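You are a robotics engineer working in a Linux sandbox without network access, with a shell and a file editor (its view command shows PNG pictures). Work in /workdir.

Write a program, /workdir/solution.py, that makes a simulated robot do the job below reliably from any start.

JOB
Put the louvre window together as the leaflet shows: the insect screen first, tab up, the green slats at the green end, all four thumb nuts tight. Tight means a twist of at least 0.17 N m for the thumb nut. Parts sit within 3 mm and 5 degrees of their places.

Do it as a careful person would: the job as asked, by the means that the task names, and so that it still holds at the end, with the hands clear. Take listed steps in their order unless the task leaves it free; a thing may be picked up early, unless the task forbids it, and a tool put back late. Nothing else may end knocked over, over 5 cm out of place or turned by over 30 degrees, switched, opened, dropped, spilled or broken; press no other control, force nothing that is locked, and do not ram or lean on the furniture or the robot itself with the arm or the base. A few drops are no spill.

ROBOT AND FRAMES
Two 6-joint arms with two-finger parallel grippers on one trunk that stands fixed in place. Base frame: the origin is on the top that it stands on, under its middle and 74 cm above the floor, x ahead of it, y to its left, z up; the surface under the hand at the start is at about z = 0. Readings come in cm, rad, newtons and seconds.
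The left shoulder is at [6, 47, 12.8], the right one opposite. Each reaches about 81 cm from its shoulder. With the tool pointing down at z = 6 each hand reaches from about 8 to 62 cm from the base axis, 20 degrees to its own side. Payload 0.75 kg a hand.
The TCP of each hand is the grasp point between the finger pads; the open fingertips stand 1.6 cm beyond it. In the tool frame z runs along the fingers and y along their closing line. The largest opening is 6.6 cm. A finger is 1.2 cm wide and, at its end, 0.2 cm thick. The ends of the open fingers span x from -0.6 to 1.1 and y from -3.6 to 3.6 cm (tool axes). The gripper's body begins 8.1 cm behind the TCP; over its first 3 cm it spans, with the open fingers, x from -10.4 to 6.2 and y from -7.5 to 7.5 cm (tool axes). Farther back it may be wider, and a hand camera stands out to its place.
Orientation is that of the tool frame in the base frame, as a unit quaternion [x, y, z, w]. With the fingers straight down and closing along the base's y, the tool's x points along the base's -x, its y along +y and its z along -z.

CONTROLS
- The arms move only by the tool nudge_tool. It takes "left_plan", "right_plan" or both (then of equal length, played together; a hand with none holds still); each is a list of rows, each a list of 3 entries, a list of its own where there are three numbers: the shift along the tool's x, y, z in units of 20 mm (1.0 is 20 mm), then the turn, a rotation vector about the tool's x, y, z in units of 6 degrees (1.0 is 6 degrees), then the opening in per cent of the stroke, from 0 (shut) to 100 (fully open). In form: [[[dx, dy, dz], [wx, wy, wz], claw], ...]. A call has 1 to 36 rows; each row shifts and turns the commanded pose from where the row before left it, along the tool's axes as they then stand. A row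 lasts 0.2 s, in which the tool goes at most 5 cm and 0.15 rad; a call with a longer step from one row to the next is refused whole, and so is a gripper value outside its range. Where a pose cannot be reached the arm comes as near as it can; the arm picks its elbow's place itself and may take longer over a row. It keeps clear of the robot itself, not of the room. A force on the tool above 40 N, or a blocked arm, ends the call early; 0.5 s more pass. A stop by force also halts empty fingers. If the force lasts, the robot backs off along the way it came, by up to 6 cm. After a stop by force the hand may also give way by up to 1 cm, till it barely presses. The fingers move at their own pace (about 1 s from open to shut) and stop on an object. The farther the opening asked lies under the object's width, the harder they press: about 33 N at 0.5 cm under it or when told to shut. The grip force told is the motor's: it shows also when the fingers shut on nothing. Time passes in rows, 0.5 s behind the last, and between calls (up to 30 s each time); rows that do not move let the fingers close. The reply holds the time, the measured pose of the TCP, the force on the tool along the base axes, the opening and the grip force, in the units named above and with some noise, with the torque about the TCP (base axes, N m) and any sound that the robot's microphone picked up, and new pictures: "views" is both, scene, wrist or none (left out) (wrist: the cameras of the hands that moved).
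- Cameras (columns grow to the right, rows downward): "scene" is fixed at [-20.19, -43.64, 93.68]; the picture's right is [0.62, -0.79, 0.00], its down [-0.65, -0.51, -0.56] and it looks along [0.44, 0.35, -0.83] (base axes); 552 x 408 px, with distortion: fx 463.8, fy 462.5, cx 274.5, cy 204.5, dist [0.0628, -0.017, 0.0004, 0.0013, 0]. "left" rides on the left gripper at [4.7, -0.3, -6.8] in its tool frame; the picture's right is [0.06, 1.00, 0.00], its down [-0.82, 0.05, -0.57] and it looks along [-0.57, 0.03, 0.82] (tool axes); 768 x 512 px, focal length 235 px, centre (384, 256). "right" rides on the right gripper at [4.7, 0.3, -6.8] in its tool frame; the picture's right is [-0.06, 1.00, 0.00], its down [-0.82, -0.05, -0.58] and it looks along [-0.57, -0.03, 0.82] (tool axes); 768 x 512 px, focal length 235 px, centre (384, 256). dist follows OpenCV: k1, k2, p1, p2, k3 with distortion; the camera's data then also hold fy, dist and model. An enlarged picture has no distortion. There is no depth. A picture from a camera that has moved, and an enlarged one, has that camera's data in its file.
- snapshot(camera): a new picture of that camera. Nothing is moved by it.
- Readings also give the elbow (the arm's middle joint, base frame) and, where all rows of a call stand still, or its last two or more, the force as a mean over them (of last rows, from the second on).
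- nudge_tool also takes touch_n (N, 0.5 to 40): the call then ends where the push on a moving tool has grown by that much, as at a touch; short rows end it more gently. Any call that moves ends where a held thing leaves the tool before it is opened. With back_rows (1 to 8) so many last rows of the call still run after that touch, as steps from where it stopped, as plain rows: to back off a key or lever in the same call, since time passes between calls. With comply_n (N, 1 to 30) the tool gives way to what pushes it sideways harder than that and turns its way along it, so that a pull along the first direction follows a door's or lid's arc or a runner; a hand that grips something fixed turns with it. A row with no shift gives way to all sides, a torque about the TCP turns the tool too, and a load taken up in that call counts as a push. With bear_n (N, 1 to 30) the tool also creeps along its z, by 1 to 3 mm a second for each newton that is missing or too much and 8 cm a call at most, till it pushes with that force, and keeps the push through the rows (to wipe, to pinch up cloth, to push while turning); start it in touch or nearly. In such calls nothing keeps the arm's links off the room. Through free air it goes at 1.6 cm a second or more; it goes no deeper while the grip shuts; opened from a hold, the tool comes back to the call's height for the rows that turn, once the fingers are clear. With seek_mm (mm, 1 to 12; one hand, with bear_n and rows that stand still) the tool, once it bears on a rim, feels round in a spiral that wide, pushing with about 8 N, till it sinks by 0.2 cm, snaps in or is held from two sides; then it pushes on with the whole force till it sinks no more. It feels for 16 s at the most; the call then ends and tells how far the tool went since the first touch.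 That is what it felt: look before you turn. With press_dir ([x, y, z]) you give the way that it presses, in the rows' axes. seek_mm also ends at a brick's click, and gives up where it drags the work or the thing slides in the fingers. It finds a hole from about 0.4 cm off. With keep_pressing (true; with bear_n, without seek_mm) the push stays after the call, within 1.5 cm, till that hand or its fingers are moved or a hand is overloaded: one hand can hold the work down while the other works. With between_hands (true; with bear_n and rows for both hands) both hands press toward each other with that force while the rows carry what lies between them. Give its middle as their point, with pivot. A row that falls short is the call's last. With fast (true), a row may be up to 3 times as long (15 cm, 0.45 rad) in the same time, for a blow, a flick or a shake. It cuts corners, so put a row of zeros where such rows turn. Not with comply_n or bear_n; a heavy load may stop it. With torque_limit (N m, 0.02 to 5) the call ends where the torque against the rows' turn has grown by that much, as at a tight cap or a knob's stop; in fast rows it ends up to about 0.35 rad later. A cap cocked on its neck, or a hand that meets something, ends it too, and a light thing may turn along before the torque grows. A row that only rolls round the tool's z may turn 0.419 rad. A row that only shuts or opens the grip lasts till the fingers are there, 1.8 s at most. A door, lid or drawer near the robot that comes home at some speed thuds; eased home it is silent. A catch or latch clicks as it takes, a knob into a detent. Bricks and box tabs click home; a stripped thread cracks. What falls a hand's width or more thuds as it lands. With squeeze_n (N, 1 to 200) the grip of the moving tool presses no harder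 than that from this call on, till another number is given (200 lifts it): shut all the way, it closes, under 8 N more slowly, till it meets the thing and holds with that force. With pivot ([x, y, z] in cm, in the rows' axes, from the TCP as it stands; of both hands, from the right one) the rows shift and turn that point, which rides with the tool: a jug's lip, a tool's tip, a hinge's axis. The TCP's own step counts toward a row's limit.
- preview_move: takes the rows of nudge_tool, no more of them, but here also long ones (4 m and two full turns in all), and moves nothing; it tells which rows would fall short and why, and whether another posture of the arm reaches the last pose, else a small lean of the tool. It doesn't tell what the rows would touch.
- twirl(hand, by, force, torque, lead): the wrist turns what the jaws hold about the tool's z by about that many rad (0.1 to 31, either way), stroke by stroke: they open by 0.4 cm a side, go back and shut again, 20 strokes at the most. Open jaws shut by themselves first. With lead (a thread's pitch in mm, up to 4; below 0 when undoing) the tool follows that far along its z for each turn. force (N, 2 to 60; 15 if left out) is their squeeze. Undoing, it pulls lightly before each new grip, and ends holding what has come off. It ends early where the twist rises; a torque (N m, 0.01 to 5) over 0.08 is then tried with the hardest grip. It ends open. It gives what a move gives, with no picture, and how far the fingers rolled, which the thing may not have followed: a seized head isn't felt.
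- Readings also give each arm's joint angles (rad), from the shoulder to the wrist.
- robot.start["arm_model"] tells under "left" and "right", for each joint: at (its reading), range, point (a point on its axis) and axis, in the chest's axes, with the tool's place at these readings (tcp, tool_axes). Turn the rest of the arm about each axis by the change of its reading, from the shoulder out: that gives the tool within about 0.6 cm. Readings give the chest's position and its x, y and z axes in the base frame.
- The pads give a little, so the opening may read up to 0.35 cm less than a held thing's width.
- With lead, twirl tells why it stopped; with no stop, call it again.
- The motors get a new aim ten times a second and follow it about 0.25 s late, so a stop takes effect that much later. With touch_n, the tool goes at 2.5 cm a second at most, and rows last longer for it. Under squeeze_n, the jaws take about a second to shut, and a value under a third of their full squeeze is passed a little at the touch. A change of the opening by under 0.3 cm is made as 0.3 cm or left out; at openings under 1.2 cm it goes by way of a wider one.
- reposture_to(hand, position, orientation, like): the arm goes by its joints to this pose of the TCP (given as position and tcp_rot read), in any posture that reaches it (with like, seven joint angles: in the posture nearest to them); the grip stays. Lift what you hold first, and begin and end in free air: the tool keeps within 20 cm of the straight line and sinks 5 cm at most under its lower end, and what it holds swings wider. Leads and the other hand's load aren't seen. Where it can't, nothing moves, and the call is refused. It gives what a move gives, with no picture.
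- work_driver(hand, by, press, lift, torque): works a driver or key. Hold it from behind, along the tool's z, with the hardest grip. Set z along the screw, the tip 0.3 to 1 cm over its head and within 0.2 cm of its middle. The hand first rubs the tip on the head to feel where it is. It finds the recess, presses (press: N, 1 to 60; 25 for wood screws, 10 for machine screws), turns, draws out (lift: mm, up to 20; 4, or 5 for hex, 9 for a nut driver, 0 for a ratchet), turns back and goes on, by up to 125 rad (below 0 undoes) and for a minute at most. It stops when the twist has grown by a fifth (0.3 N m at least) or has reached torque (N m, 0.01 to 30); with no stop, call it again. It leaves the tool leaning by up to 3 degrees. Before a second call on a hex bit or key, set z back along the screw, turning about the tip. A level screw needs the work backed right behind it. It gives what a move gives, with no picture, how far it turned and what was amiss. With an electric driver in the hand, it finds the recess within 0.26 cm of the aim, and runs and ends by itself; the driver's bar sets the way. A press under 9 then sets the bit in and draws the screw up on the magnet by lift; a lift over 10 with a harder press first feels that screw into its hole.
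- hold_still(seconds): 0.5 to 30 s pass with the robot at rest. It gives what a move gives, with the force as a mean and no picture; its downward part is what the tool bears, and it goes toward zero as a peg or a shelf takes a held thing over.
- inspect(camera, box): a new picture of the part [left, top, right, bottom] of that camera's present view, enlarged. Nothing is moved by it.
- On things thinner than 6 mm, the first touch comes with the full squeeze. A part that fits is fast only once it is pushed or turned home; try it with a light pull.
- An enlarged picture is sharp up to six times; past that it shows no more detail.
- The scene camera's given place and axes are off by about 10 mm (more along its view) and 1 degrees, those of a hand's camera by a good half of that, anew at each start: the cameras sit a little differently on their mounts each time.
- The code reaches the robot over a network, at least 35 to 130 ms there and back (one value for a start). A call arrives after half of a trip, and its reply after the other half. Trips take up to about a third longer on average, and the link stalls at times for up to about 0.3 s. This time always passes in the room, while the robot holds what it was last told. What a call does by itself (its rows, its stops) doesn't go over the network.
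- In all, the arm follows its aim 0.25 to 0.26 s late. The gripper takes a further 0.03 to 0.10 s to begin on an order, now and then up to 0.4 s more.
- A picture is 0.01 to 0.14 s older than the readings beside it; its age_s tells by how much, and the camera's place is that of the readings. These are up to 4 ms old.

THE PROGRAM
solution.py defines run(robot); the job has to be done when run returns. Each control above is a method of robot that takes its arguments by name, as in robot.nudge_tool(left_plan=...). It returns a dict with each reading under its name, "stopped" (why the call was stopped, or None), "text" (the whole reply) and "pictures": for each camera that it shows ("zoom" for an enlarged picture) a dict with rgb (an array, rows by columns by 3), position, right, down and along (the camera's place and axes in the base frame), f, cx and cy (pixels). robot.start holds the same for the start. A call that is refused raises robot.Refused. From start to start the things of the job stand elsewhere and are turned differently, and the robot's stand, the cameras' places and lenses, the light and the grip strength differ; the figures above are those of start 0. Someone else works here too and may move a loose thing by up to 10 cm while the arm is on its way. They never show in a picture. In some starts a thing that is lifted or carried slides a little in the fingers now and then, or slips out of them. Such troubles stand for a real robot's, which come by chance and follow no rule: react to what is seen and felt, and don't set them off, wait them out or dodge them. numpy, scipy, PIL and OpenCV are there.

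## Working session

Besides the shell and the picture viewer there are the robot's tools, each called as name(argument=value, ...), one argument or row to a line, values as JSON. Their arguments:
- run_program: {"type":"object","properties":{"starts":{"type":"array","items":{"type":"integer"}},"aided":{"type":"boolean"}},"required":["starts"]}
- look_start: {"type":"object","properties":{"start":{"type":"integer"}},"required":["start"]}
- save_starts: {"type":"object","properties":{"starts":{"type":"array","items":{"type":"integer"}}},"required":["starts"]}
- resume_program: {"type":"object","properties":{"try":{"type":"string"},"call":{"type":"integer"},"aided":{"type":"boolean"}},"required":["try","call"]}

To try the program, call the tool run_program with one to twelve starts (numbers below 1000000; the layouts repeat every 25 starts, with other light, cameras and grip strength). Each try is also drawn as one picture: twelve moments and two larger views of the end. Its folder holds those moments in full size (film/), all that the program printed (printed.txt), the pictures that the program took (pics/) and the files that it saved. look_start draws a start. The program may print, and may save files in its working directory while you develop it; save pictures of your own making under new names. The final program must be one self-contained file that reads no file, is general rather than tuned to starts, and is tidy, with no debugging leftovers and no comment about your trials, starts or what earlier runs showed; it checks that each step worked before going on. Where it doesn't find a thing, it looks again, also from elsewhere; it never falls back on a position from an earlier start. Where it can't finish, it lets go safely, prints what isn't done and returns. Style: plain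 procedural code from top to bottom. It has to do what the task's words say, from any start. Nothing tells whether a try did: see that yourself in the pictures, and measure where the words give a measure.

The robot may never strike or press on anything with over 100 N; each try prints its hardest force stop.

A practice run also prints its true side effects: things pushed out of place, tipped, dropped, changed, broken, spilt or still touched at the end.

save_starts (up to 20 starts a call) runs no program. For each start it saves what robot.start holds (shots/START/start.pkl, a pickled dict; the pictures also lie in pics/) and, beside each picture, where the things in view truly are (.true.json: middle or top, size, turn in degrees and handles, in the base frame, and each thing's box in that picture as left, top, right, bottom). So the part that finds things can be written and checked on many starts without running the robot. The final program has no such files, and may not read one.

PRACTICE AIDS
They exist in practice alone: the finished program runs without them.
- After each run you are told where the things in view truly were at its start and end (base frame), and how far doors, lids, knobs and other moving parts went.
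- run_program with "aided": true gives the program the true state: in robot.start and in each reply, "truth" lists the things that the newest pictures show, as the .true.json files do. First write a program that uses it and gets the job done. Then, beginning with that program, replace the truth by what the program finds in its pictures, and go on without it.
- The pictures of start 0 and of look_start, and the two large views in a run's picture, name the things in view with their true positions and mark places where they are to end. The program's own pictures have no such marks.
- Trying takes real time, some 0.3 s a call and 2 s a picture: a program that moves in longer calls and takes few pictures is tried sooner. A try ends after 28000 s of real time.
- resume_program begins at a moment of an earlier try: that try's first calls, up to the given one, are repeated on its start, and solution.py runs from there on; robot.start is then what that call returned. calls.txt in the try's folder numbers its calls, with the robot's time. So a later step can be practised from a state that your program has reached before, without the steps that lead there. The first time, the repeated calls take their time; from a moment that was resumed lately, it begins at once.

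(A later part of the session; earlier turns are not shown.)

```bash
cd /workdir && cat src/a_base.py src/b_shapes.py src/c_vision.py
```

```text
import cv2
import numpy as np
from scipy.optimize import least_squares
from scipy.spatial.transform import Rotation

# ---------------------------------------------------------------- geometry (cm, rad)

EX, EY, EZ = np.eye(3)
DEG = np.pi / 180


def turn(vector):
    return cv2.Rodrigues(np.array(vector, float))[0]


def rotvec(R):
    return Rotation.from_matrix(R).as_rotvec()


def pose(position=(0, 0, 0), R=np.eye(3)):
    T = np.eye(4)
    T[:3, :3], T[:3, 3] = R, position
    return T


def flat(x, y, yaw, z=0.0):
    return pose((x, y, z), turn(EZ * yaw))


def inv(T):
    return pose(-T[:3, :3].T @ T[:3, 3], T[:3, :3].T)


def apply(T, points):
    return np.asarray(points, float) @ T[:3, :3].T + T[:3, 3]


def shifted(T, by):
    return pose(T[:3, 3] + by, T[:3, :3])


def yaw_of(T):
    return np.arctan2(T[1, 0], T[0, 0])


def wrap(angle):
    return (angle + np.pi) % (2 * np.pi) - np.pi


def unit(v):
    return v / np.maximum(np.linalg.norm(v, axis=-1, keepdims=True), 1e-9)


def gap(A, B):
    """Distance and angle between two poses."""
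    return np.linalg.norm(A[:3, 3] - B[:3, 3]), np.linalg.norm(rotvec(A[:3, :3].T @ B[:3, :3]))


def between(A, B, share):
    R = A[:3, :3] @ turn(rotvec(A[:3, :3].T @ B[:3, :3]) * share)
    return pose(A[:3, 3] + (B[:3, 3] - A[:3, 3]) * share, R)


# ---------------------------------------------------------------- shapes of the parts

# An edge is sought as a step in one of these colour mixes; ANY takes a step of any colour.
ANY, BRIGHT, DARK, GREEN, GREY, BRASS = range(6)
MIXES = np.array([[0, 0, 0], [.1, .3, .6], [-.5, -.3, -.2], [-1.2, 1.2, 0], [-1, 0, 1.3], [1, .3, -1]])

FRAME_L, FRAME_W, FRAME_H = 13.3, 11.0, 7.2     # half length, half width, height; +x is the green end
BAR_IN, LINER_IN, LINER_FOOT = 8.8, 8.0, 2.3
RAIL_IN, RAIL_H, LEDGE_IN, LEDGE_H = 12.5, 4.45, 7.0, 0.5
STUD_X, STUD_Y, STUD_TOP = 10.0, 9.5, 8.8
GROOVE_PITCH, GROOVE_SLOPE, GROOVE_HALF = 3.9, 50 * DEG, 0.19
GROOVE_END = np.array([11.57, 0, 2.73])         # the bottom of the groove next to the green end
GROOVE_DOWN = np.array([np.cos(GROOVE_SLOPE), 0, -np.sin(GROOVE_SLOPE)])
GROOVE_UP = np.array([np.sin(GROOVE_SLOPE), 0, np.cos(GROOVE_SLOPE)])
MOUTH = (-4.25, -3.3)                           # its lips along the frame, from its bottom
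SLAT = (8.7, 0.15, 5.6)                         # half length, half thickness, height
LYING = pose((0, SLAT[2] / 2, SLAT[1]), turn(EX * 90 * DEG))     # a slat's pose in the axes of one that lies flat
BOARD_HALF, BOARD_H, SLOT_PITCH, SLOT_FOOT = (9.7, 12.2), 1.8, 4.2, 0.5
STRIP, STRIP_REST = (13.3, 1.55, 0.8), 1.2
SCREEN_L, SCREEN_W, SCREEN_H, SCREEN_RIM = 12.35, 7.85, 0.5, 1.0
TAB_HALF, TAB_TOP = (0.3, 2.0), 1.9
NUT_R, NUT_H, NUT_RING, HUB_R, HUB_H = 1.22, 1.6, 0.62, 0.8, 0.45
SEAT = FRAME_H + STRIP[2]                       # the height of a nut's base when it is screwed down
PITCH, TIGHT = 0.1 / (2 * np.pi), 0.17          # the thread's cm a radian; N m


def line(a, b, faces, inside, mix, outline=False, step=0.5):
    """Sample rows of an edge: place, direction, two face normals, the side that the mix is high on."""
    a, b = np.array(a, float), np.array(b, float)
    count = max(1, round(np.linalg.norm(b - a) / step))
    places = a + np.outer((np.arange(count) + 0.5) / count, b - a)
    rest = np.concatenate([unit(b - a), faces[0], faces[-1], inside, [mix, outline]])
    return np.hstack([places, np.tile(rest, (count, 1))])


def prism(corners, low, high, mix, step=0.5):
    """The outline edges of an upright prism with corners in counter-clockwise order."""
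    corners = [np.array([x, y, 0.0]) for x, y in corners]
    rows = []
    for before, a, b in zip(np.roll(corners, 1, 0), corners, np.roll(corners, -1, 0)):
        out, last = unit(np.cross(b - a, EZ)), unit(np.cross(a - before, EZ))
        rows += [line(a + EZ * high, b + EZ * high, [out, EZ], -out - EZ, mix, True, step),
                 line(a + EZ * low, b + EZ * low, [out, -EZ], EZ - out, mix, True, step),
                 line(a + EZ * low, a + EZ * high, [out, last], -out - last, mix, True, step)]
    return rows


def oblong(half_x, half_y, x=0.0, y=0.0):
    return [(x + half_x, y + half_y), (x - half_x, y + half_y), (x - half_x, y - half_y), (x + half_x, y - half_y)]


def circle(radius, count, x=0.0, y=0.0):
    return [(x + radius * np.cos(a), y + radius * np.sin(a)) for a in np.arange(count) * 2 * np.pi / count]


def painted(corners, z, mix, sign=1, step=0.5):
    """The border of a level patch, with the mix high inside it (or outside, for sign -1)."""
    corners = [np.array([x, y, z]) for x, y in corners]
    return [line(a, b, [EZ], sign * np.cross(EZ, b - a), mix, False, step)
            for a, b in zip(corners, np.roll(corners, -1, 0))]


def shape(edges, boxes):
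    """Edges to look for, and boxes (low corner, high corner) that hide what is behind them."""
    return {"edges": np.vstack(edges), "boxes": np.sort(np.array(boxes, float), axis=1)}


def placed(form, T):
    """A shape as it stands at this pose; its boxes hold for quarter turns only."""
    edges = form["edges"].copy()
    edges[:, :15] = (edges[:, :15].reshape(-1, 3) @ T[:3, :3].T).reshape(-1, 15)
    edges[:, :3] += T[:3, 3]
    return shape([edges], apply(T, form["boxes"]))


def frame_shape():
    L, W, H = FRAME_L, FRAME_W, FRAME_H
    edges, boxes = [], []
    for s in (1, -1):
        side, bar, liner = s * EY, s * BAR_IN, s * LINER_IN
        boxes += [[(-L, liner, 0), (L, s * W, H)], [(-L, s * LEDGE_IN, 0), (L, liner, LEDGE_H)],
                  [(s * RAIL_IN, -LINER_IN, 0), (s * L, LINER_IN, RAIL_H)]]
        edges += [line((-L, s * W, H), (L, s * W, H), [EZ, side], -side, ANY),
                  line((-L, bar, H), (L, bar, H), [EZ], side, BRIGHT),
                  line((-L, s * W, 0), (L, s * W, 0), [side], EZ, ANY, step=1.5),
                  line((-RAIL_IN, liner, LINER_FOOT), (RAIL_IN, liner, LINER_FOOT), [-side], EZ, DARK, step=1),
                  line((-RAIL_IN, s * LEDGE_IN, LEDGE_H), (RAIL_IN, s * LEDGE_IN, LEDGE_H), [EZ], side, GREY, step=1)]
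        for e in (1, -1):
            end = e * EX
            edges += [line((e * L, bar, H), (e * L, s * W, H), [EZ, end], -end, ANY, step=0.25),
                      line((e * L, liner, H), (e * L, bar, H), [EZ, end], -end, ANY, True, 0.25),
                      line((e * L, s * W, 0), (e * L, s * W, H), [side, end], -end - side, ANY, True),
                      line((e * L, liner, RAIL_H), (e * L, liner, H), [-side, end], side - end, ANY, True)]
            edges += prism(circle(0.29, 8, e * STUD_X, s * STUD_Y), H + 0.2, STUD_TOP - 0.1, ANY, 0.35)[2::3]
        lip = L
        for k in range(6):
            foot = GROOVE_END + (-k * GROOVE_PITCH, liner, 0)
            for w in (1, -1):
                wall = foot + w * GROOVE_HALF * GROOVE_UP
                edges.append(line(wall, wall - 5.2 * GROOVE_DOWN, [-side], -w * GROOVE_UP, DARK, step=0.7))
            x = foot[0] + MOUTH[1]
            edges += [line((x, liner, H), (x, bar, H), [EZ], EX, ANY, step=0.25),
                      line((x, liner, H), (lip, liner, H), [EZ, -side], side, ANY)]
            lip = foot[0] + MOUTH[0]
    for e, mix in ((1, GREEN), (-1, GREY)):
        for x, face in ((e * L, e * EX), (e * RAIL_IN, -e * EX)):
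            edges.append(line((x, -LINER_IN, RAIL_H), (x, LINER_IN, RAIL_H), [EZ, face], -face - EZ, mix, True))
    edges += [line((L, -LINER_IN, 0), (L, LINER_IN, 0), [EX], EZ, GREEN, step=1)]
    return shape(edges, boxes)


def screen_shape():
    edges = prism(oblong(SCREEN_L, SCREEN_W), 0, SCREEN_H, ANY)
    edges += prism(oblong(*TAB_HALF), SCREEN_H, TAB_TOP, BRIGHT, 0.25)
    edges += [line((e * TAB_HALF[0], -TAB_HALF[1], SCREEN_H), (e * TAB_HALF[0], TAB_HALF[1], SCREEN_H),
                   [e * EX], EZ, BRIGHT, step=0.25) for e in (1, -1)]
    return shape(edges, [[(-SCREEN_L, -SCREEN_W, 0), (SCREEN_L, SCREEN_W, SCREEN_H)],
                         [(-TAB_HALF[0], -TAB_HALF[1], 0), (*TAB_HALF, TAB_TOP)]])


def slat_shape(mix):
    x, y, z = SLAT
    return shape(prism(oblong(x, y), 0, z, mix, 0.4), [[(-x, -y, 0), SLAT]])


def rack_shape(slats):
    """The board with these slats standing in it."""
    (x, y, z), standing = SLAT, {slat["number"]: slat["mix"] for slat in slats}
    edges, boxes = painted(oblong(*BOARD_HALF), BOARD_H, ANY, step=0.8), [[(-BOARD_HALF[0], -BOARD_HALF[1], 0), (*BOARD_HALF, BOARD_H)]]
    for number in range(6):
        across = slot(number)[1, 3]
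        if number in standing:
            edges += prism(oblong(x, y, 0, across), BOARD_H, SLOT_FOOT + z, standing[number], 0.5)[::3]
            edges += prism(oblong(x, y, 0, across), BOARD_H, SLOT_FOOT + z, ANY, 0.5)[2::3]
            boxes.append([(-x, across - y, BOARD_H), (x, across + y, SLOT_FOOT + z)])
        else:
            edges += painted(oblong(x + 0.2, y + 0.05, 0, across), BOARD_H, DARK, step=1.0)
    return shape(edges, boxes)


def slot(number):
    """The pose on the board of a slat in this slot."""
    return pose((0, (number - 2.5) * SLOT_PITCH, SLOT_FOOT))


def strip_shape():
    x, y, z = STRIP
    edges = prism(oblong(x, y), 0, z, BRIGHT, 0.4)
    for e in (1, -1):
        edges += painted(circle(0.41, 10, e * STUD_X), z, DARK)
    return shape(edges, [[(-x, -y, 0), STRIP]])


def nut_shape(upside_down):
    low, high, brass = (0.06, NUT_H - HUB_H - 0.05, HUB_R) if upside_down else (HUB_H, NUT_H - 0.08, NUT_RING)
    edges = prism(circle(NUT_R, 20), low, high, DARK) + painted(circle(brass, 20), NUT_H, BRASS)
    return shape(edges, [[(-x, -y, low), (x, y, high + 0.08)] for x, y in ((0.85, 0.85), (1.15, 0.45), (0.45, 1.15))])


def wheel_shape():
    """A nut that stands on its rim, with its axis along x."""
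    knob = shape(prism(circle(NUT_R, 24), -0.53, 0.53, ANY, 0.25), [[(-0.85, -0.85, -0.53), (0.85, 0.85, 0.53)]])
    plan = np.vstack(painted(oblong(0.6, NUT_R), NUT_H, ANY, step=0.25))
    return dict(placed(knob, pose(EZ * (NUT_R + 0.05), turn(EY * 90 * DEG))), plan=plan)


# One finger, with y counted outward from its tip's inner face: the edges of its outline, and convex pieces.
FINGER_EDGES = [((0.73, 0.23, 1.6), (1.55, 1.94, -2.36), EY), ((0.6, -0.03, 1.6), (-0.23, -0.03, 1.6), -EY),
                ((-0.23, -0.03, 1.6), (-2.36, 0.57, -4.34), -EY)]
FINGER_PIECES = [
    [(0.6, -0.03, 1.6), (-0.23, -0.03, 1.6), (0.73, 0.23, 1.6), (1.74, 0.45, -3.3), (1.74, 2.35, -3.3),
     (-2.9, 0.7, -5.8), (-2.9, 2.5, -5.8), (1.3, 0.7, -6), (1.3, 2.5, -6)],
    [(x, y, z) for y in (0.55, 2.5) for x, z in ((1.2, -3.3), (1.95, -4.1), (2.3, -4.8), (2.3, -5.5), (2, -6.1), (0, -6))],
    [(x, y, z) for x in (-2.2, 2) for y in (0.65, 2.5) for z in (-5.9, -8.1)]]
# The hand as it is opened for a nut: at several heights its extent along x and its half width.
HAND = [(1.6, (-0.3, 0.7), 2.25), (-0.8, (-1.1, 1.2), 3.3), (-3.3, (-2, 1.8), 4.4), (-5.5, (-2.9, 6.2), 4.5)]


def finger_shape(width):
    edges = []
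    for side in (1, -1):
        for a, b, out in FINGER_EDGES:
            a, b = [(np.array(end) + EY * width / 2) * (1, side, 1) for end in (a, b)]
            edges += [line(a, b, [EX - EZ], -side * out, mix, step=0.07 if a[2] == b[2] else 0.25) for mix in (DARK, GREY)]
    return {"edges": np.vstack(edges), "boxes": []}


# ---------------------------------------------------------------- pictures

def project(view, points):
    """Pixel places and depths of points of the base frame."""
    local = apply(inv(view["T"]), points)
    depth = np.maximum(local[..., 2], 1e-3)
    return local[..., :2] / depth[..., None] * view["f"] + view["centre"], local[..., 2]


def finger_pieces(tool, width):
    return [apply(tool, (np.array(piece) + EY * width / 2) * (1, side, 1))
            for piece in FINGER_PIECES for side in (1, -1)]


def cover(view, pieces, margin):
    """Mask of the pixels that these convex pieces hide."""
    mask = np.zeros(view["image"].shape[:2], np.uint8)
    for piece in pieces:
        pixels, depth = project(view, piece)
        if (depth > 0.5).sum() > 2:
            hull = cv2.convexHull(np.clip(pixels[depth > 0.5], -9000, 9000).astype(np.int32))
            cv2.fillConvexPoly(mask, hull, 1)
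            cv2.polylines(mask, [hull], True, 1, 2 * margin + 1)
    return mask.astype(bool)


def tint(view, points):
    """The colour that these points have in the picture, relative to their brightness."""
    columns, rows = np.clip(project(view, points)[0], 0, np.array(view["mask"].shape[::-1]) - 1).astype(int).T
    colours = view["image"][rows, columns][~view["mask"][rows, columns]]
    return np.median(colours / (colours.mean(1, keepdims=True) + 10), axis=0) if len(colours) > 6 else np.full(3, np.nan)


def solids(things):
    """The boxes of these things and of the parts built into them, each set with the way into its own axes."""
    parts = [(thing["T"] @ part["place"], part) for thing in things for part in thing.get("parts", ())]
    return [(inv(T), thing["shape"]["boxes"]) for T, thing in [(thing["T"], thing) for thing in things] + parts]


def inside(point, things):
    """Whether a point lies within the outer bounds of one of these things."""
    return any(((apply(into, point) > boxes.min((0, 1))) & (apply(into, point) < boxes.max((0, 1)))).all()
               for into, boxes in solids(things))


def hidden(eye, points, things):
    """Which points have a box of one of these things between them and the eye."""
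    out = np.zeros(len(points), bool)
    for into, boxes in solids(things):
        start, ray = apply(into, eye), (points - eye) @ into[:3, :3].T
        ray = np.where(np.abs(ray) < 1e-9, 1e-9, ray)
        for low, high in boxes:
            a, b = (low + 0.04 - start) / ray, (high - 0.04 - start) / ray
            enter, leave = np.minimum(a, b).max(1), np.maximum(a, b).min(1)
            out |= (enter < leave) & (enter < 1) & (leave > 0)
    return out


def visible_edges(view, thing, things):
    """Place, pixel, pixel normal (toward the high side) and colour mix of each edge sample in sight."""
    rows, R, eye = thing["shape"]["edges"], thing["T"][:3, :3], view["T"][:3, 3]
    places = apply(thing["T"], rows[:, :3])
    sight = unit(eye - places)
    front = [np.sum(rows[:, k:k + 3] @ R.T * sight, 1) > 0 for k in (6, 9)]
    pixels, depth = project(view, places)
    height, width = view["mask"].shape
    keep = np.where(rows[:, 16] > 0, front[0] ^ front[1], front[0] | front[1]) & (depth > 1)
    keep &= (pixels > 3).all(1) & (pixels < (width - 4, height - 4)).all(1)
    keep &= np.linalg.norm(np.cross(rows[:, 3:6] @ R.T, sight), axis=1) > 0.2
    keep[keep] = ~view["mask"][pixels[keep, 1].astype(int), pixels[keep, 0].astype(int)]
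    keep[keep] = ~hidden(eye, places[keep], things)
    rows, places, pixels = rows[keep], places[keep], pixels[keep]
    along = unit(project(view, places + 0.01 * rows[:, 3:6] @ R.T)[0] - pixels)
    normals = along[:, ::-1] * (1, -1)
    inward = project(view, places + 0.01 * rows[:, 12:15] @ R.T)[0] - pixels
    normals *= np.where(np.sum(inward * normals, 1) < 0, -1, 1)[:, None]
    return places, pixels, normals, rows[:, 15].astype(int)


def step_size(change):
    """How large a change of colour is; a change of hue counts for more than one of brightness."""
    return 0.58 * np.linalg.norm(2.2 * change - 1.2 * change.mean(-1, keepdims=True), axis=-1)


def edge_candidates(view, pixels, normals, mixes, reach):
    """Offsets (pixels) and strengths (0 to 1) of the best colour steps across each sample."""
    steps = np.arange(-reach - 2, reach + 3)
    line_up = pixels[:, None] + steps[:, None] * normals[:, None]
    profile = 0
    for aside in (-1.5, 0, 1.5):
        grid = (line_up + aside * (normals[:, None, ::-1] * (1, -1))).astype(np.float32)
        profile = profile + cv2.remap(view["image"], grid, None, cv2.INTER_CUBIC, borderMode=cv2.BORDER_REPLICATE) / 3
    blocked = cv2.remap(view["mask"].view(np.uint8), line_up.astype(np.float32), None, cv2.INTER_NEAREST, borderValue=1)
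    slope = profile[:, 2:] - profile[:, :-2]
    step = np.where(mixes[:, None] == ANY, step_size(slope), np.einsum("nkc,nc->nk", slope, MIXES[mixes]))
    before, here, after = step[:, :-2], step[:, 1:-1], step[:, 2:]
    contrast = np.maximum(here, 0) / (profile[:, 2:-2].mean(2) + 30)
    strength = np.where((here >= before) & (here > after) & (blocked[:, 2:-2] == 0),
                        contrast ** 2 / (contrast ** 2 + 0.1 ** 2), 0)
    offset = steps[2:-2] + 0.5 * (after - before) / np.maximum(2 * here - before - after, 1e-6)
    best = np.argsort(-strength, axis=1)[:, :2 + reach // 5]
    return np.clip(np.take_along_axis(offset, best, 1), -99, 99), np.take_along_axis(strength, best, 1)


def freedom(movers, about, shift, tilt):
    """Lets the movers go together, by about so much along and round the axes of the pose `about`."""
    spread = np.concatenate([np.broadcast_to(shift, 3), np.broadcast_to(tilt, 3)])
    basis = np.kron(np.eye(2), about[:3, :3]) * spread
    return {"movers": movers, "origin": about[:3, 3].copy(), "basis": basis[:, spread > 0]}


def linearise(views, sought, things, freedoms, reach):
    """For all samples: how each freedom moves them across their edge, their candidates, and whose they are."""
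    blocks = []
    for v, view in enumerate(views):
        axes, eye = view["T"][:3, :3], view["T"][:3, 3]
        for t, thing in enumerate(sought):
            places, pixels, normals, mixes = visible_edges(view, thing, things)
            if not len(places):
                continue
            depth = (places - eye) @ axes[:, 2]
            tip = -np.sum(normals * (pixels - view["centre"]), 1)
            pull = np.column_stack([normals * view["f"], tip]) @ axes.T / depth[:, None]
            columns = []
            for free in freedoms:
                sign = sum((mover is thing) - (mover is view) for mover in free["movers"])
                columns.append(sign * np.hstack([pull, np.cross(places - free["origin"], pull)]) @ free["basis"])
            offsets, strengths = edge_candidates(view, pixels, normals, mixes, reach)
            blocks.append((np.hstack(columns), offsets, strengths, np.full(len(places), t), np.full(len(places), v)))
    return [np.concatenate(part) for part in zip(*blocks)]


def climb(rates, offsets, strengths, guesses, done, widths):
    """Moves each guess uphill while the catch round the edges narrows; gives guesses, scores and matches."""
    for width in widths:
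        for _ in range(3):
            miss = offsets - (guesses @ rates.T)[:, :, None]
            match = strengths * np.exp(-0.5 * (miss / width) ** 2)
            weight = match / np.maximum(match.sum(2, keepdims=True), 1.0) / max(width, 1.2) ** 2
            normal = (rates.T * weight.sum(2)[:, None]) @ rates + np.eye(len(done))
            force = (weight * miss).sum(2) @ rates - guesses - done
            guesses = guesses + np.linalg.solve(normal, force[..., None])[..., 0]
    match = match.max(2)
    return guesses, match.sum(1) - 2 * ((guesses + done) ** 2).sum(1), match


def fit(views, sought, freedoms, others=(), reach=12):
    """Moves cameras and things within their freedoms till the edges of the sought things lie on those in the
    pictures. Gives, for each sought thing, the share of its edge samples that match and their number."""
    things = list(sought) + list(others)
    done = np.zeros(sum(free["basis"].shape[1] for free in freedoms))
    rounds = [(reach, 24), (max(reach // 2, 4), 12), (4, 1), (3, 1)]
    for span, tries in rounds if reach > 4 else rounds[2:]:
        samples = linearise(views, sought, things, freedoms, span)
        if not samples:
            return [(0.0, 0)] * len(sought)
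        rates, offsets, strengths, owner, _ = samples
        guesses = np.zeros((tries, len(done)))
        if tries > 1:
            cloud = np.random.default_rng(span).normal(size=(600, len(done)))
            cloud *= min(1.0, 0.4 * span / (np.sqrt(np.mean((cloud @ rates.T) ** 2)) + 1e-9))
            few = slice(None, None, max(1, len(rates) // 250))
            miss = offsets[few] - (cloud @ rates[few].T)[:, :, None]
            worth = (strengths[few] * np.exp(-0.5 * (miss / (span / 6)) ** 2)).max(2).sum(1)
            guesses[1:] = cloud[np.argsort(-worth)[:tries - 1]]
        widths = np.geomspace(span / 4, 1.0, 4) if tries > 1 else (1.0, 0.7)
        guesses, scores, match = climb(rates, offsets, strengths, guesses, done, widths)
        step, match = guesses[scores.argmax()], match[scores.argmax()]
        done += step
        for free in freedoms:
            twist, step = free["basis"] @ step[:free["basis"].shape[1]], step[free["basis"].shape[1]:]
            R = turn(twist[3:])
            motion = pose(free["origin"] + twist[:3] - R @ free["origin"], R)
            for mover in free["movers"]:
                mover["T"] = motion @ mover["T"]
    return [(match[owner == t].sum() / max((owner == t).sum(), 1), int((owner == t).sum())) for t in range(len(sought))]


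def search(view, thing, radius, yaws, count):
    """Likely poses of a level thing round its last place, from its top edges in the picture redrawn as a plan."""
    cell, centre, z = 0.25, thing["T"][:2, 3], thing["T"][2, 3]
    rows, slack = thing["shape"].get("plan", thing["shape"]["edges"]), 2 if thing["kind"] in ("frame", "screen") else 1
    rows = rows[np.abs(rows[:, 5]) < 0.1]
    top, band = {"screen": (SCREEN_H, 0.02), "frame": (FRAME_H + 0.2, 0.7)}.get(thing["kind"], (rows[:, 2].max(), 0.02))
    rows = rows[np.abs(rows[:, 2] - top) < band]
    rows = rows[::max(1, len(rows) // 70)]
    rim, size = int(np.linalg.norm(rows[:, :2], axis=1).max() / cell) + 2, 2 * int(radius / cell) + 1
    axis = (np.arange(size + 2 * rim) - rim - size // 2) * cell
    ground = np.stack(np.broadcast_arrays(centre[0] + axis, centre[1] + axis[:, None], z + top), 2)
    pixels, depth = project(view, ground)
    pixels = np.clip(pixels, -9, 9000).astype(np.float32)
    plan = cv2.remap(cv2.GaussianBlur(view["image"], (0, 0), 1.0), pixels, None, cv2.INTER_LINEAR)
    unseen = cv2.remap(view["mask"].view(np.uint8), pixels, None, cv2.INTER_NEAREST, borderValue=1) | (depth < 1)
    unseen = cv2.dilate(unseen, np.ones((3, 3))) > 0
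    level = cv2.blur(plan.mean(2), (3, 3))[..., None] + 30
    slopes = [cv2.Sobel(plan, -1, *order) / 4 / level for order in ((1, 0), (0, 1))]
    steps, found = {}, []
    for yaw in yaws:
        R = turn(EZ * yaw)
        across = np.cross(EZ, rows[:, 3:6])
        across = across * np.sign(np.sum(across * rows[:, 12:15], 1))[:, None] @ R.T
        ways = np.rint(np.arctan2(across[:, 1], across[:, 0]) / np.pi * 8).astype(int) % 16
        score = 0
        for (x, y, _), way, mix in zip(np.rint(rows[:, :3] @ R.T / cell).astype(int) + rim, ways, rows[:, 15]):
            if (way, mix) not in steps:
                c, s = np.cos(way * np.pi / 8), np.sin(way * np.pi / 8)
                along, aside = c * slopes[0] + s * slopes[1], c * slopes[1] - s * slopes[0]
                along, aside = [step_size(slope) if mix == ANY else slope @ MIXES[int(mix)] for slope in (along, aside)]
                step = np.where(unseen, 0, np.maximum(along - 1.5 * np.abs(aside), 0)).astype(np.float32) ** 2
                step = cv2.dilate(step / (step + 0.15 ** 2), np.ones((2 * slack + 1, 2 * slack + 1)))
                steps[way, mix] = np.where(unseen, np.float32(0.3), step)
            score = score + steps[way, mix][y:y + size, x:x + size]
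        score = cv2.GaussianBlur(score / len(rows), (0, 0), slack)
        peaks = np.argwhere((score == cv2.dilate(score, np.ones((7, 7)))) & (score > 0.36))
        found += [(score[y, x], flat(centre[0] + axis[x + rim], centre[1] + axis[y + rim], yaw, z)) for y, x in peaks]
    best = []
    for _, T in sorted(found, key=lambda item: -item[0])[:600]:
        if len(best) < count and all(np.abs(apply(T, rows[::9, :3]) - apply(other, rows[::9, :3])).max() > 1.5
                                     and (thing["kind"] != "nut" or gap(T, other)[0] > 1.5) for other in best):
            best.append(T)
    return best
```

```bash
cd /workdir && cat src/d_arms.py src/e_seeing.py
```

```text
# ---------------------------------------------------------------- arms

JOINTS = [0, 1, 3, 4, 5, 6]
DOWN = np.diag([-1.0, 1.0, -1.0])
TIPS, WRIST, STROKE = 1.6, 20.0, 6.6            # fingertips beyond the TCP, wrist behind it, largest opening
STRAIGHTEST_ELBOW = 0.45


def new_arm(robot, name):
    model, start = robot.start["arm_model"][name], robot.start
    arm = {key: np.array(model[key], float)[JOINTS] for key in ("at", "point", "axis", "range")}
    arm["axis"] = unit(arm["axis"])
    arm["range"][2, 0] = STRAIGHTEST_ELBOW
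    arm.update(robot=robot, name=name, side=1 if name == "left" else -1, held=None, opening=100.0,
               chest=pose(start["chest position"]), errors=np.zeros(9), learnt=np.zeros((2, 6)),
               home=pose(model["tcp"], Rotation.from_matrix(np.array(model["tool_axes"]).T).as_matrix()))
    take_reading(arm, start)
    arm["aim"], arm["command"] = arm["q"], forward(arm, arm["q"])[0]
    arm["shoulder"] = apply(arm["chest"], arm["point"][1])
    return arm


def forward(arm, q):
    """The tool pose that these joint angles read as, and its Jacobian."""
    T, axes, points = arm["chest"], [], []
    for axis, point, angle in zip(arm["axis"], arm["point"], q - arm["at"]):
        axes.append(T[:3, :3] @ axis)
        points.append(apply(T, point))
        R = turn(axis * angle)
        T = T @ pose(point - R @ point, R)
    T = T @ arm["home"]
    return T, np.hstack([np.cross(axes, T[:3, 3] - points), axes]).T


def twist(A, B):
    """The shift and turn, in base axes, that lead from pose A to pose B."""
    return np.concatenate([B[:3, 3] - A[:3, 3], rotvec(B[:3, :3] @ A[:3, :3].T)])


def solve(arm, T, q):
    for _ in range(40):
        now, J = forward(arm, q)
        miss = twist(now, T)
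        if np.abs(miss).max() < 2e-4:
            return q
        step = np.linalg.lstsq(J, miss, rcond=None)[0]
        q = q + step / max(1, np.abs(step).max() / 0.3)
    return None


def true_pose(arm, q, errors=None):
    """Where the tool really is; the errors are six joint offsets and a shift of the arm's foot."""
    errors = arm["errors"] if errors is None else errors
    return shifted(forward(arm, q + errors[:6])[0], errors[6:9])


def joints_for(arm, T, near=None):
    """The joint readings at which the tool is really at T, or None if that is out of reach."""
    offsets = arm["errors"][:6]
    q = solve(arm, shifted(T, -arm["errors"][6:]), (arm["q"] if near is None else near) + offsets)
    if q is not None and (q - offsets > arm["range"][:, 0]).all() and (q - offsets < arm["range"][:, 1] - 0.03).all():
        return q - offsets
    return None


def take_reading(arm, reply):
    name = arm["name"]
    angles = np.array(reply[name + "_joint angles"])[JOINTS]
    q = solve(arm, pose(reply[name + "_position"], Rotation.from_quat(reply[name + "_tcp_rot"]).as_matrix()), angles)
    arm["q"] = angles if q is None or np.abs(q - angles).max() > 0.01 else q
    arm["tool"], arm["width"] = true_pose(arm, arm["q"]), reply[name + "_width"]
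    if arm["held"]:
        arm["held"]["T"] = arm["tool"] @ arm["grip"]


def lag(arm, q, way):
    """How far each joint comes to rest from its aim, going up (way 1) or down (way -1)."""
    radius = np.linalg.norm(forward(arm, q)[1][:3, 0])
    rising = np.array([-5, 0, -3, -4, -5, -6]) / 1000 + arm["learnt"][0]
    falling = np.array([5, 0.92 * radius, 14, 4, 6, 6]) / 1000 + arm["learnt"][1]
    return np.where(way > 0, rising, falling)


def rows_to(arm, T):
    start, (distance, angle) = arm["command"], gap(arm["command"], T)
    count, rows = max(1, int(np.ceil(max(distance / 4.5, angle / 0.14)))), []
    for k in range(1, count + 1):
        there = between(start, T, k / count)
        step, arm["command"] = inv(arm["command"]) @ there, there
        rows.append([(step[:3, 3] / 2).tolist(), (rotvec(step[:3, :3]) / DEG / 6).tolist(), arm["opening"]])
    return rows


def still_rows(arm, count):
    return [[[0, 0, 0], [0, 0, 0], arm["opening"]]] * count


def note_reply(arm, reply):
    """Takes the readings over, and raises where a part was lost or the arm did not get through its move."""
    take_reading(arm, reply)
    take_reading(arm["other"], reply)
    short = "out of reach" in reply["text"]
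    if reply["stopped"] or short:
        arm["aim"] = idle_aim(arm)
        arm["command"] = forward(arm, arm["aim"])[0]
        dev_log("STOP", arm["name"], reply["stopped"] or "short") #DEV
    dev_reply(arm, reply) #DEV
    for hand in (arm, arm["other"]):
        if hand["held"] and hand["width"] < max(0.4 * hand["held width"], hand["held width"] - 1.2):
            part, hand["held"] = hand["held"], None
            dev_log("NOTE lost", part["kind"], hand["tool"][:3, 3], "from", part["taken from"][:3, 3]) #DEV
            raise RuntimeError(f"the {part['kind']} slipped out of the fingers")
    if short or (reply["stopped"] and "torque grew" not in reply["stopped"]):
        raise RuntimeError(f"the {arm['name']} hand was stopped on its way")
    return reply


def send(arm, rows, **options):
    for first in range(0, len(rows), 36):
        plan = {arm["name"] + "_plan": rows[first:first + 36]}
        reply = note_reply(arm, arm["robot"].nudge_tool(**plan, **options))
        if reply["stopped"]:
            break
    return reply


def follow(arm, path, free=True, rest=0, **options):
    """Takes the tool through these true poses, one a row, with each joint led by its friction lag."""
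    q = stuck = arm["q"]
    aim = np.clip(arm["aim"], q - lag(arm, q, -1), q - lag(arm, q, 1))
    way, run, aims = np.zeros(6), np.zeros(6), []
    for goal in path:
        q = joints_for(arm, goal, q)
        if q is None:
            raise RuntimeError(f"the {arm['name']} hand cannot reach {goal[:3, 3].round(1)}")
        onward = np.sign(q - stuck) == way
        moving = onward | (np.abs(q - stuck) > 0.0012)
        run = np.where(moving & ~onward, 0, run) + moving * np.abs(q - stuck)
        way = np.where(moving, np.sign(q - stuck), way)
        aim, stuck = np.where(moving, q - lag(arm, q, way), aim), np.where(moving, q, stuck)
        aims.append(aim)
    arm["aim"] = aim
    rows = [row for aim in aims for row in rows_to(arm, forward(arm, aim)[0])]
    send(arm, rows + still_rows(arm, rest), **options)
    if free:
        miss = np.where(run > 0.006, np.clip(arm["q"] - stuck, -0.015, 0.015), 0)
        arm["learnt"] = np.clip(arm["learnt"] + miss * np.where([way > 0, way < 0], 0.5, 0.25), -0.025, 0.025)


def straight(A, B, step=2.0):
    """Poses along a straight line, eased at both ends."""
    distance, angle = gap(A, B)
    count = int(np.ceil(max(distance / step, angle / min(0.09, step / 15)))) + 1
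    shares = np.arange(1, count + 1) / count
    return [between(A, B, share - 0.1 * np.sin(2 * np.pi * share)) for share in shares]


def move(arm, *goals, step=2.0, free=True):
    starts = [arm["tool"], *goals]
    follow(arm, [T for A, B in zip(starts, goals) for T in straight(A, B, step)], free)


def idle_aim(arm):
    """The aim that pulls no joint either way."""
    return arm["q"] - (lag(arm, arm["q"], 1) + lag(arm, arm["q"], -1)) / 2


def relax(arm):
    arm["aim"] = idle_aim(arm)
    return send(arm, rows_to(arm, forward(arm, arm["aim"])[0]))


def resync(arm):
    """Gives the arm an absolute aim where it is, as the relative rows drift; for free air only."""
    aim = idle_aim(arm)
    T = forward(arm, aim)[0]
    try:
        reply = arm["robot"].reposture_to(hand=arm["name"], position=T[:3, 3].tolist(), like=np.insert(aim, 2, 0).tolist(),
                                          orientation=Rotation.from_matrix(T[:3, :3]).as_quat().tolist())
    except arm["robot"].Refused:
        dev_log("NOTE resync refused", arm["name"], arm["tool"][:3, 3], arm["q"]) #DEV
        DEV["calls"] += 1 #DEV
        return
    arm["aim"], arm["command"], arm["learnt"] = aim, T, arm["learnt"] - 0.5 * arm["learnt"].mean(0)
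    note_reply(arm, reply)


def upright(x, y, z, yaw, lean=0.0):
    """A tool pose whose camera looks along `yaw`, with the fingers leaning that way from straight down."""
    return pose((x, y, z), turn(EZ * yaw) @ turn(-EY * lean) @ DOWN)


def bearing(arm, point):
    return np.arctan2(*(point - arm["shoulder"])[1::-1])


def in_reach(arm, T):
    """This pose, leant and shifted to or from the shoulder as far as the arm needs to get there."""
    out = (T[:3, 3] - arm["shoulder"]) * (1, 1, 0)
    T, way, out = shifted(T, unit(out) * max(11 - np.linalg.norm(out), 0)), np.sign(np.linalg.norm(out) - 30), unit(out)
    for k in range(30):
        R = turn(np.cross(out, EZ) * way * min(k, 12) * 2.5 * DEG) @ T[:3, :3]
        leant = pose(T[:3, 3] - out * way * max(k - 12, 0), R)
        wrist = leant[:3, 3] - WRIST * R[:, 2] - arm["shoulder"]
        if np.linalg.norm(wrist) < 59.0 and (way > 0 or wrist @ out > 16.5):
            break
    return leant


def travel(arm, goal, height=15.0):
    """Goes up to a safe height, over and down to the goal; the wrist turns the way its range allows."""
    start = arm["tool"]
    top = max(height, goal[2, 3])
    raised = shifted(start, EZ * max(top - start[2, 3], 0) * (start[2, 3] < height))
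    over = shifted(goal, EZ * (top - goal[2, 3]))
    path = [in_reach(arm, T) for T in straight(start, raised)] if start[2, 3] < height - 0.5 else []
    first, last = joints_for(arm, in_reach(arm, raised)), posture(arm, in_reach(arm, over))
    if first is None or last is None:
        raise RuntimeError(f"the {arm['name']} hand has no way to {goal[:3, 3].round(1)}")
    count = max(len(straight(raised, over)), int(np.abs(last - first).max() / 0.09))
    for share in np.arange(1, count + 1) / count:
        share -= 0.1 * np.sin(2 * np.pi * share)
        R = true_pose(arm, first + (last - first) * share)[:3, :3]
        path.append(in_reach(arm, pose(clear_of_foot(arm, between(raised, over, share)[:3, 3], goal, start), R)))
    if top - goal[2, 3] > 0.1:
        path += [in_reach(arm, T) for T in straight(over, goal)[:-1]] + [goal]
    follow(arm, path)
    resync(arm)


def clear_of_foot(arm, point, *ends):
    """Pushes a point of a path out to where the hand passes well clear of the arm's own foot."""
    least = min([22.0] + [np.linalg.norm((T[:3, 3] - arm["shoulder"])[:2]) for T in ends])
    out = (point - arm["shoulder"]) * (1, 1, 0)
    return point + unit(out) * max(least - np.linalg.norm(out), 0)


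def posture(arm, T):
    """Joint angles for a pose with the elbow up, or None if that is out of reach."""
    swing, sense = bearing(arm, T[:3, 3] - WRIST * T[:3, 2]), arm["axis"][0, 2]
    yaw = np.arctan2(-T[1, 0] - T[0, 1], T[1, 1] - T[0, 0])
    return joints_for(arm, T, np.array([sense * swing, 0.1, 1.5, 0, 1.4, sense * wrap(swing - yaw)]))


def roll(arm, to, step=0.4, **options):
    """Turns the last joint alone to this angle."""
    angle = to - arm["aim"][5]
    count = max(1, int(np.ceil(abs(angle) / step)))
    arm["aim"] = arm["aim"] + angle * np.eye(6)[5]
    about = angle * np.sign(arm["axis"][5] @ arm["home"][:3, 2])
    arm["command"] = arm["command"] @ flat(0, 0, about)
    return send(arm, [[[0, 0, 0], [0, 0, about / count / DEG / 6], arm["opening"]]] * count, **options)


def set_grip(arm, width, **options):
    """Opens or shuts the fingers to this width."""
    arm["opening"] = float(np.clip(width / STROKE * 100, 0, 100))
    return send(arm, still_rows(arm, 2), **options)


# ---------------------------------------------------------------- looking with the hand cameras

def picture_view(picture):
    R = Rotation.from_matrix(np.array([picture["right"], picture["down"], picture["along"]]).T).as_matrix()
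    image = cv2.GaussianBlur(np.asarray(picture["rgb"], np.float32), (0, 0), 0.6)
    return {"T": pose(picture["position"], R), "f": picture["f"], "image": image,
            "centre": np.array([picture["cx"], picture["cy"]]) - 0.5, "mask": np.zeros(image.shape[:2], bool)}


def look(*arms):
    """One view from each of these hands, with the pixels that the robot hides masked."""
    reply = arms[0]["robot"].nudge_tool(**{arm["name"] + "_plan": still_rows(arm, 1) for arm in arms}, views="wrist")
    note_reply(arms[0], reply)
    views = []
    for arm in arms:
        view, other = picture_view(reply["pictures"][arm["name"]]), arm["other"]
        view.update(T=arm["tool"] @ arm["mount"], tool=arm["tool"], q=arm["q"], width=arm["width"])
        body = apply(other["tool"], [(x, y, z) for x, y in oblong(7.5, 5.5, -1.5) for z in (-8.1, -20)])
        view["mask"] = (cover(view, finger_pieces(arm["tool"], arm["width"]), 5)
                        | cover(view, finger_pieces(other["tool"], other["width"]) + [body], 3))
        views.append(view)
    return views


def find_mount(arm, views):
    """Places the camera on its hand by the outline of the fingers in these pictures."""
    fingers, best = {"T": np.eye(4), "shape": finger_shape(views[0]["width"])}, (0.0, arm["mount"])
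    for depth in (0, -1, 1):
        T = arm["mount"] @ pose(EZ * depth)
        trial = [dict(view, T=T, mask=np.zeros_like(view["mask"])) for view in views]
        fit(trial, [fingers], [freedom(trial, T, 0.6, 0)], reach=50)
        share = fit(trial, [fingers], [freedom(trial, trial[0]["T"], 0.2, 0.5 * DEG)], reach=8)[0][0]
        best = max(best, (share, trial[0]["T"]), key=lambda item: item[0])
    dev_log("mount", arm["name"], best[0], best[1][:3, 3]) #DEV
    arm["mount"] = best[1]


def viewpoint(target, yaw, dip, distance):
    """The tool pose from which the camera sees the target just below the fingertips."""
    T = upright(0, 0, 0, yaw, np.pi / 2 - dip - 20 * DEG)
    sight = turn(EZ * yaw) @ (np.cos(dip), 0, -np.sin(dip))
    return shifted(T, target - distance * sight - apply(T, (4.7, 0, -6.8)))


def level_freedom(things, shift, spin):
    return freedom(things, things[0]["T"], (shift, shift, 0), (0, 0, spin))


def merit(result):
    """One figure for a fit: matched edge samples, less the share that any pose would match."""
    return (result[0] - 0.45) * result[1] ** 0.75


def best_fit(view, thing, guesses, others=(), play=(0.15, 0.3 * DEG), reach=12):
    """Tries the thing at each guess; gives the best result, with the poses of the thing and of the camera."""
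    best = ((0.0, 0), thing["T"], view["T"])
    for guess in guesses:
        eye, trial = dict(view), dict(thing, T=guess)
        spin = {"nut": 0, "wheel": 8}.get(thing["kind"], 3) * DEG
        freedoms = [level_freedom([trial], 0.6, spin), freedom([eye], view["tool"], *play)]
        result = fit([eye], [trial], freedoms, others, reach)[0]
        if result[1] and (not best[0][1] or merit(result) > merit(best[0])):
            best = (result, trial["T"], eye["T"])
    return best


def frame_in_view(view, frame, known, play):
    """The fit of the frame in one view, tried end for end and a groove's pitch to either side."""
    reach = 24 if play[0] > 0.3 else 12
    best = best_fit(view, frame, [frame["T"]] if known else [], (), play, reach)
    if best[0][0] < 0.62:
        guesses = search(view, frame, 22, np.arange(-90, 90, 4) * DEG, 4)
        best = best_fit(view, frame, guesses + [T @ flat(0, 0, np.pi) for T in guesses], (), play, reach)
    turns = [best[1] @ flat(k * GROOVE_PITCH, 0, end) for k in (0, 1, -1) for end in (0, np.pi)]
    return best_fit(dict(view, T=best[2]), frame, turns, (), play, 6)


def fit_errors(arms, sightings, frame):
    """Solves for the arms' joint offsets, the tilt of their cameras and the frame's place, from sightings of
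    the frame: (arm, joint angles, camera pose relative to the frame)."""
    def mount(arm, tilt):
        return pose(EZ * TIPS, turn(tilt)) @ pose(-EZ * TIPS) @ arm["mount"]

    def misses(x):
        out = [x[:24] / np.tile([2 * DEG] * 6 + [0.1] * 3 + [0.4 * DEG] * 3, 2)]
        for arm, q, camera in sightings:
            own = x[:12] if arm is arms[0] else x[12:24]
            seen = flat(*x[24:]) @ camera @ inv(mount(arm, own[9:]))
            out.append(twist(true_pose(arm, q, own[:9]), seen) / ([0.1] * 3 + [0.25 * DEG] * 3))
        return np.concatenate(out)

    x = np.concatenate([np.zeros(24), frame["T"][:2, 3], [yaw_of(frame["T"])]])
    x = least_squares(misses, x, loss="soft_l1", f_scale=2, x_scale="jac").x
    frame["T"] = flat(*x[24:])
    for arm, own in zip(arms, (x[:12], x[12:24])):
        arm["errors"], arm["tilted mount"] = own[:9], mount(arm, own[9:])
        arm["tool"] = true_pose(arm, arm["q"])
    return np.abs(misses(x)[24:]).reshape(-1, 6).max(1)


def park(arm):
    rest = upright(24, 36 * arm["side"], 22, 0)
    if gap(arm["tool"], rest)[0] > 2:
        travel(arm, rest, 20)


def calibrate(arms, frame):
    """Finds the frame, and from views of it in several postures learns how each arm errs."""
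    sightings = []
    for arm in arms[::-1]:
        park(arm["other"])
        inward, seen, views = -arm["side"], 0, []
        for yaw, dip, distance in ((0, 70, 31), (90, 60, 30), (45, 45, 38), (90, 40, 42), (0, 55, 27), (125, 60, 30),
                                   (60, 70, 34), (20, 50, 36)):
            if seen == 6:
                break
            goal = viewpoint(frame["T"][:3, 3] + EZ * 5, inward * yaw * DEG, dip * DEG, distance)
            travel(arm, in_reach(arm, goal), 18)
            view = look(arm)[0]
            views.append(view)
            play = (0.2, 0.8 * DEG) if seen > 1 else (0.6, 2.5 * DEG)
            result, place, camera = frame_in_view(view, frame, bool(sightings), play)
            dev_log("frame seen", arm["name"], result, place[:2, 3], yaw_of(place) / DEG) #DEV
            dev_draw([dict(view, T=camera)], [dict(frame, T=place)]) #DEV
            if result[0] < 0.55 or result[1] < 200:
                continue
            if not sightings:
                frame["T"] = place
            sightings.append((arm, view["q"], inv(place) @ camera))
            seen += 1
            fit_errors(arms, sightings, frame)
        if seen < 3:
            raise RuntimeError("the frame was not found")
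        find_mount(arm, views[:4])
    worst = fit_errors(arms, sightings, frame)
    dev_log("calibrated", worst, [(arm["errors"][:6] / DEG, arm["errors"][6:]) for arm in arms], frame["T"][:2, 3], yaw_of(frame["T"]) / DEG) #DEV
    for arm in arms:
        arm["mount"] = arm["tilted mount"]


def wake(robot):
    """The two arms, with their cameras placed by the fingers in the first pictures."""
    arms = [new_arm(robot, name) for name in ("left", "right")]
    for arm, other in zip(arms, arms[::-1]):
        view = dict(picture_view(robot.start["pictures"][arm["name"]]), width=arm["width"])
        arm["other"], arm["mount"] = other, inv(arm["tool"]) @ view["T"]
        find_mount(arm, [view])
    for arm in arms:
        resync(arm)
    return arms
```

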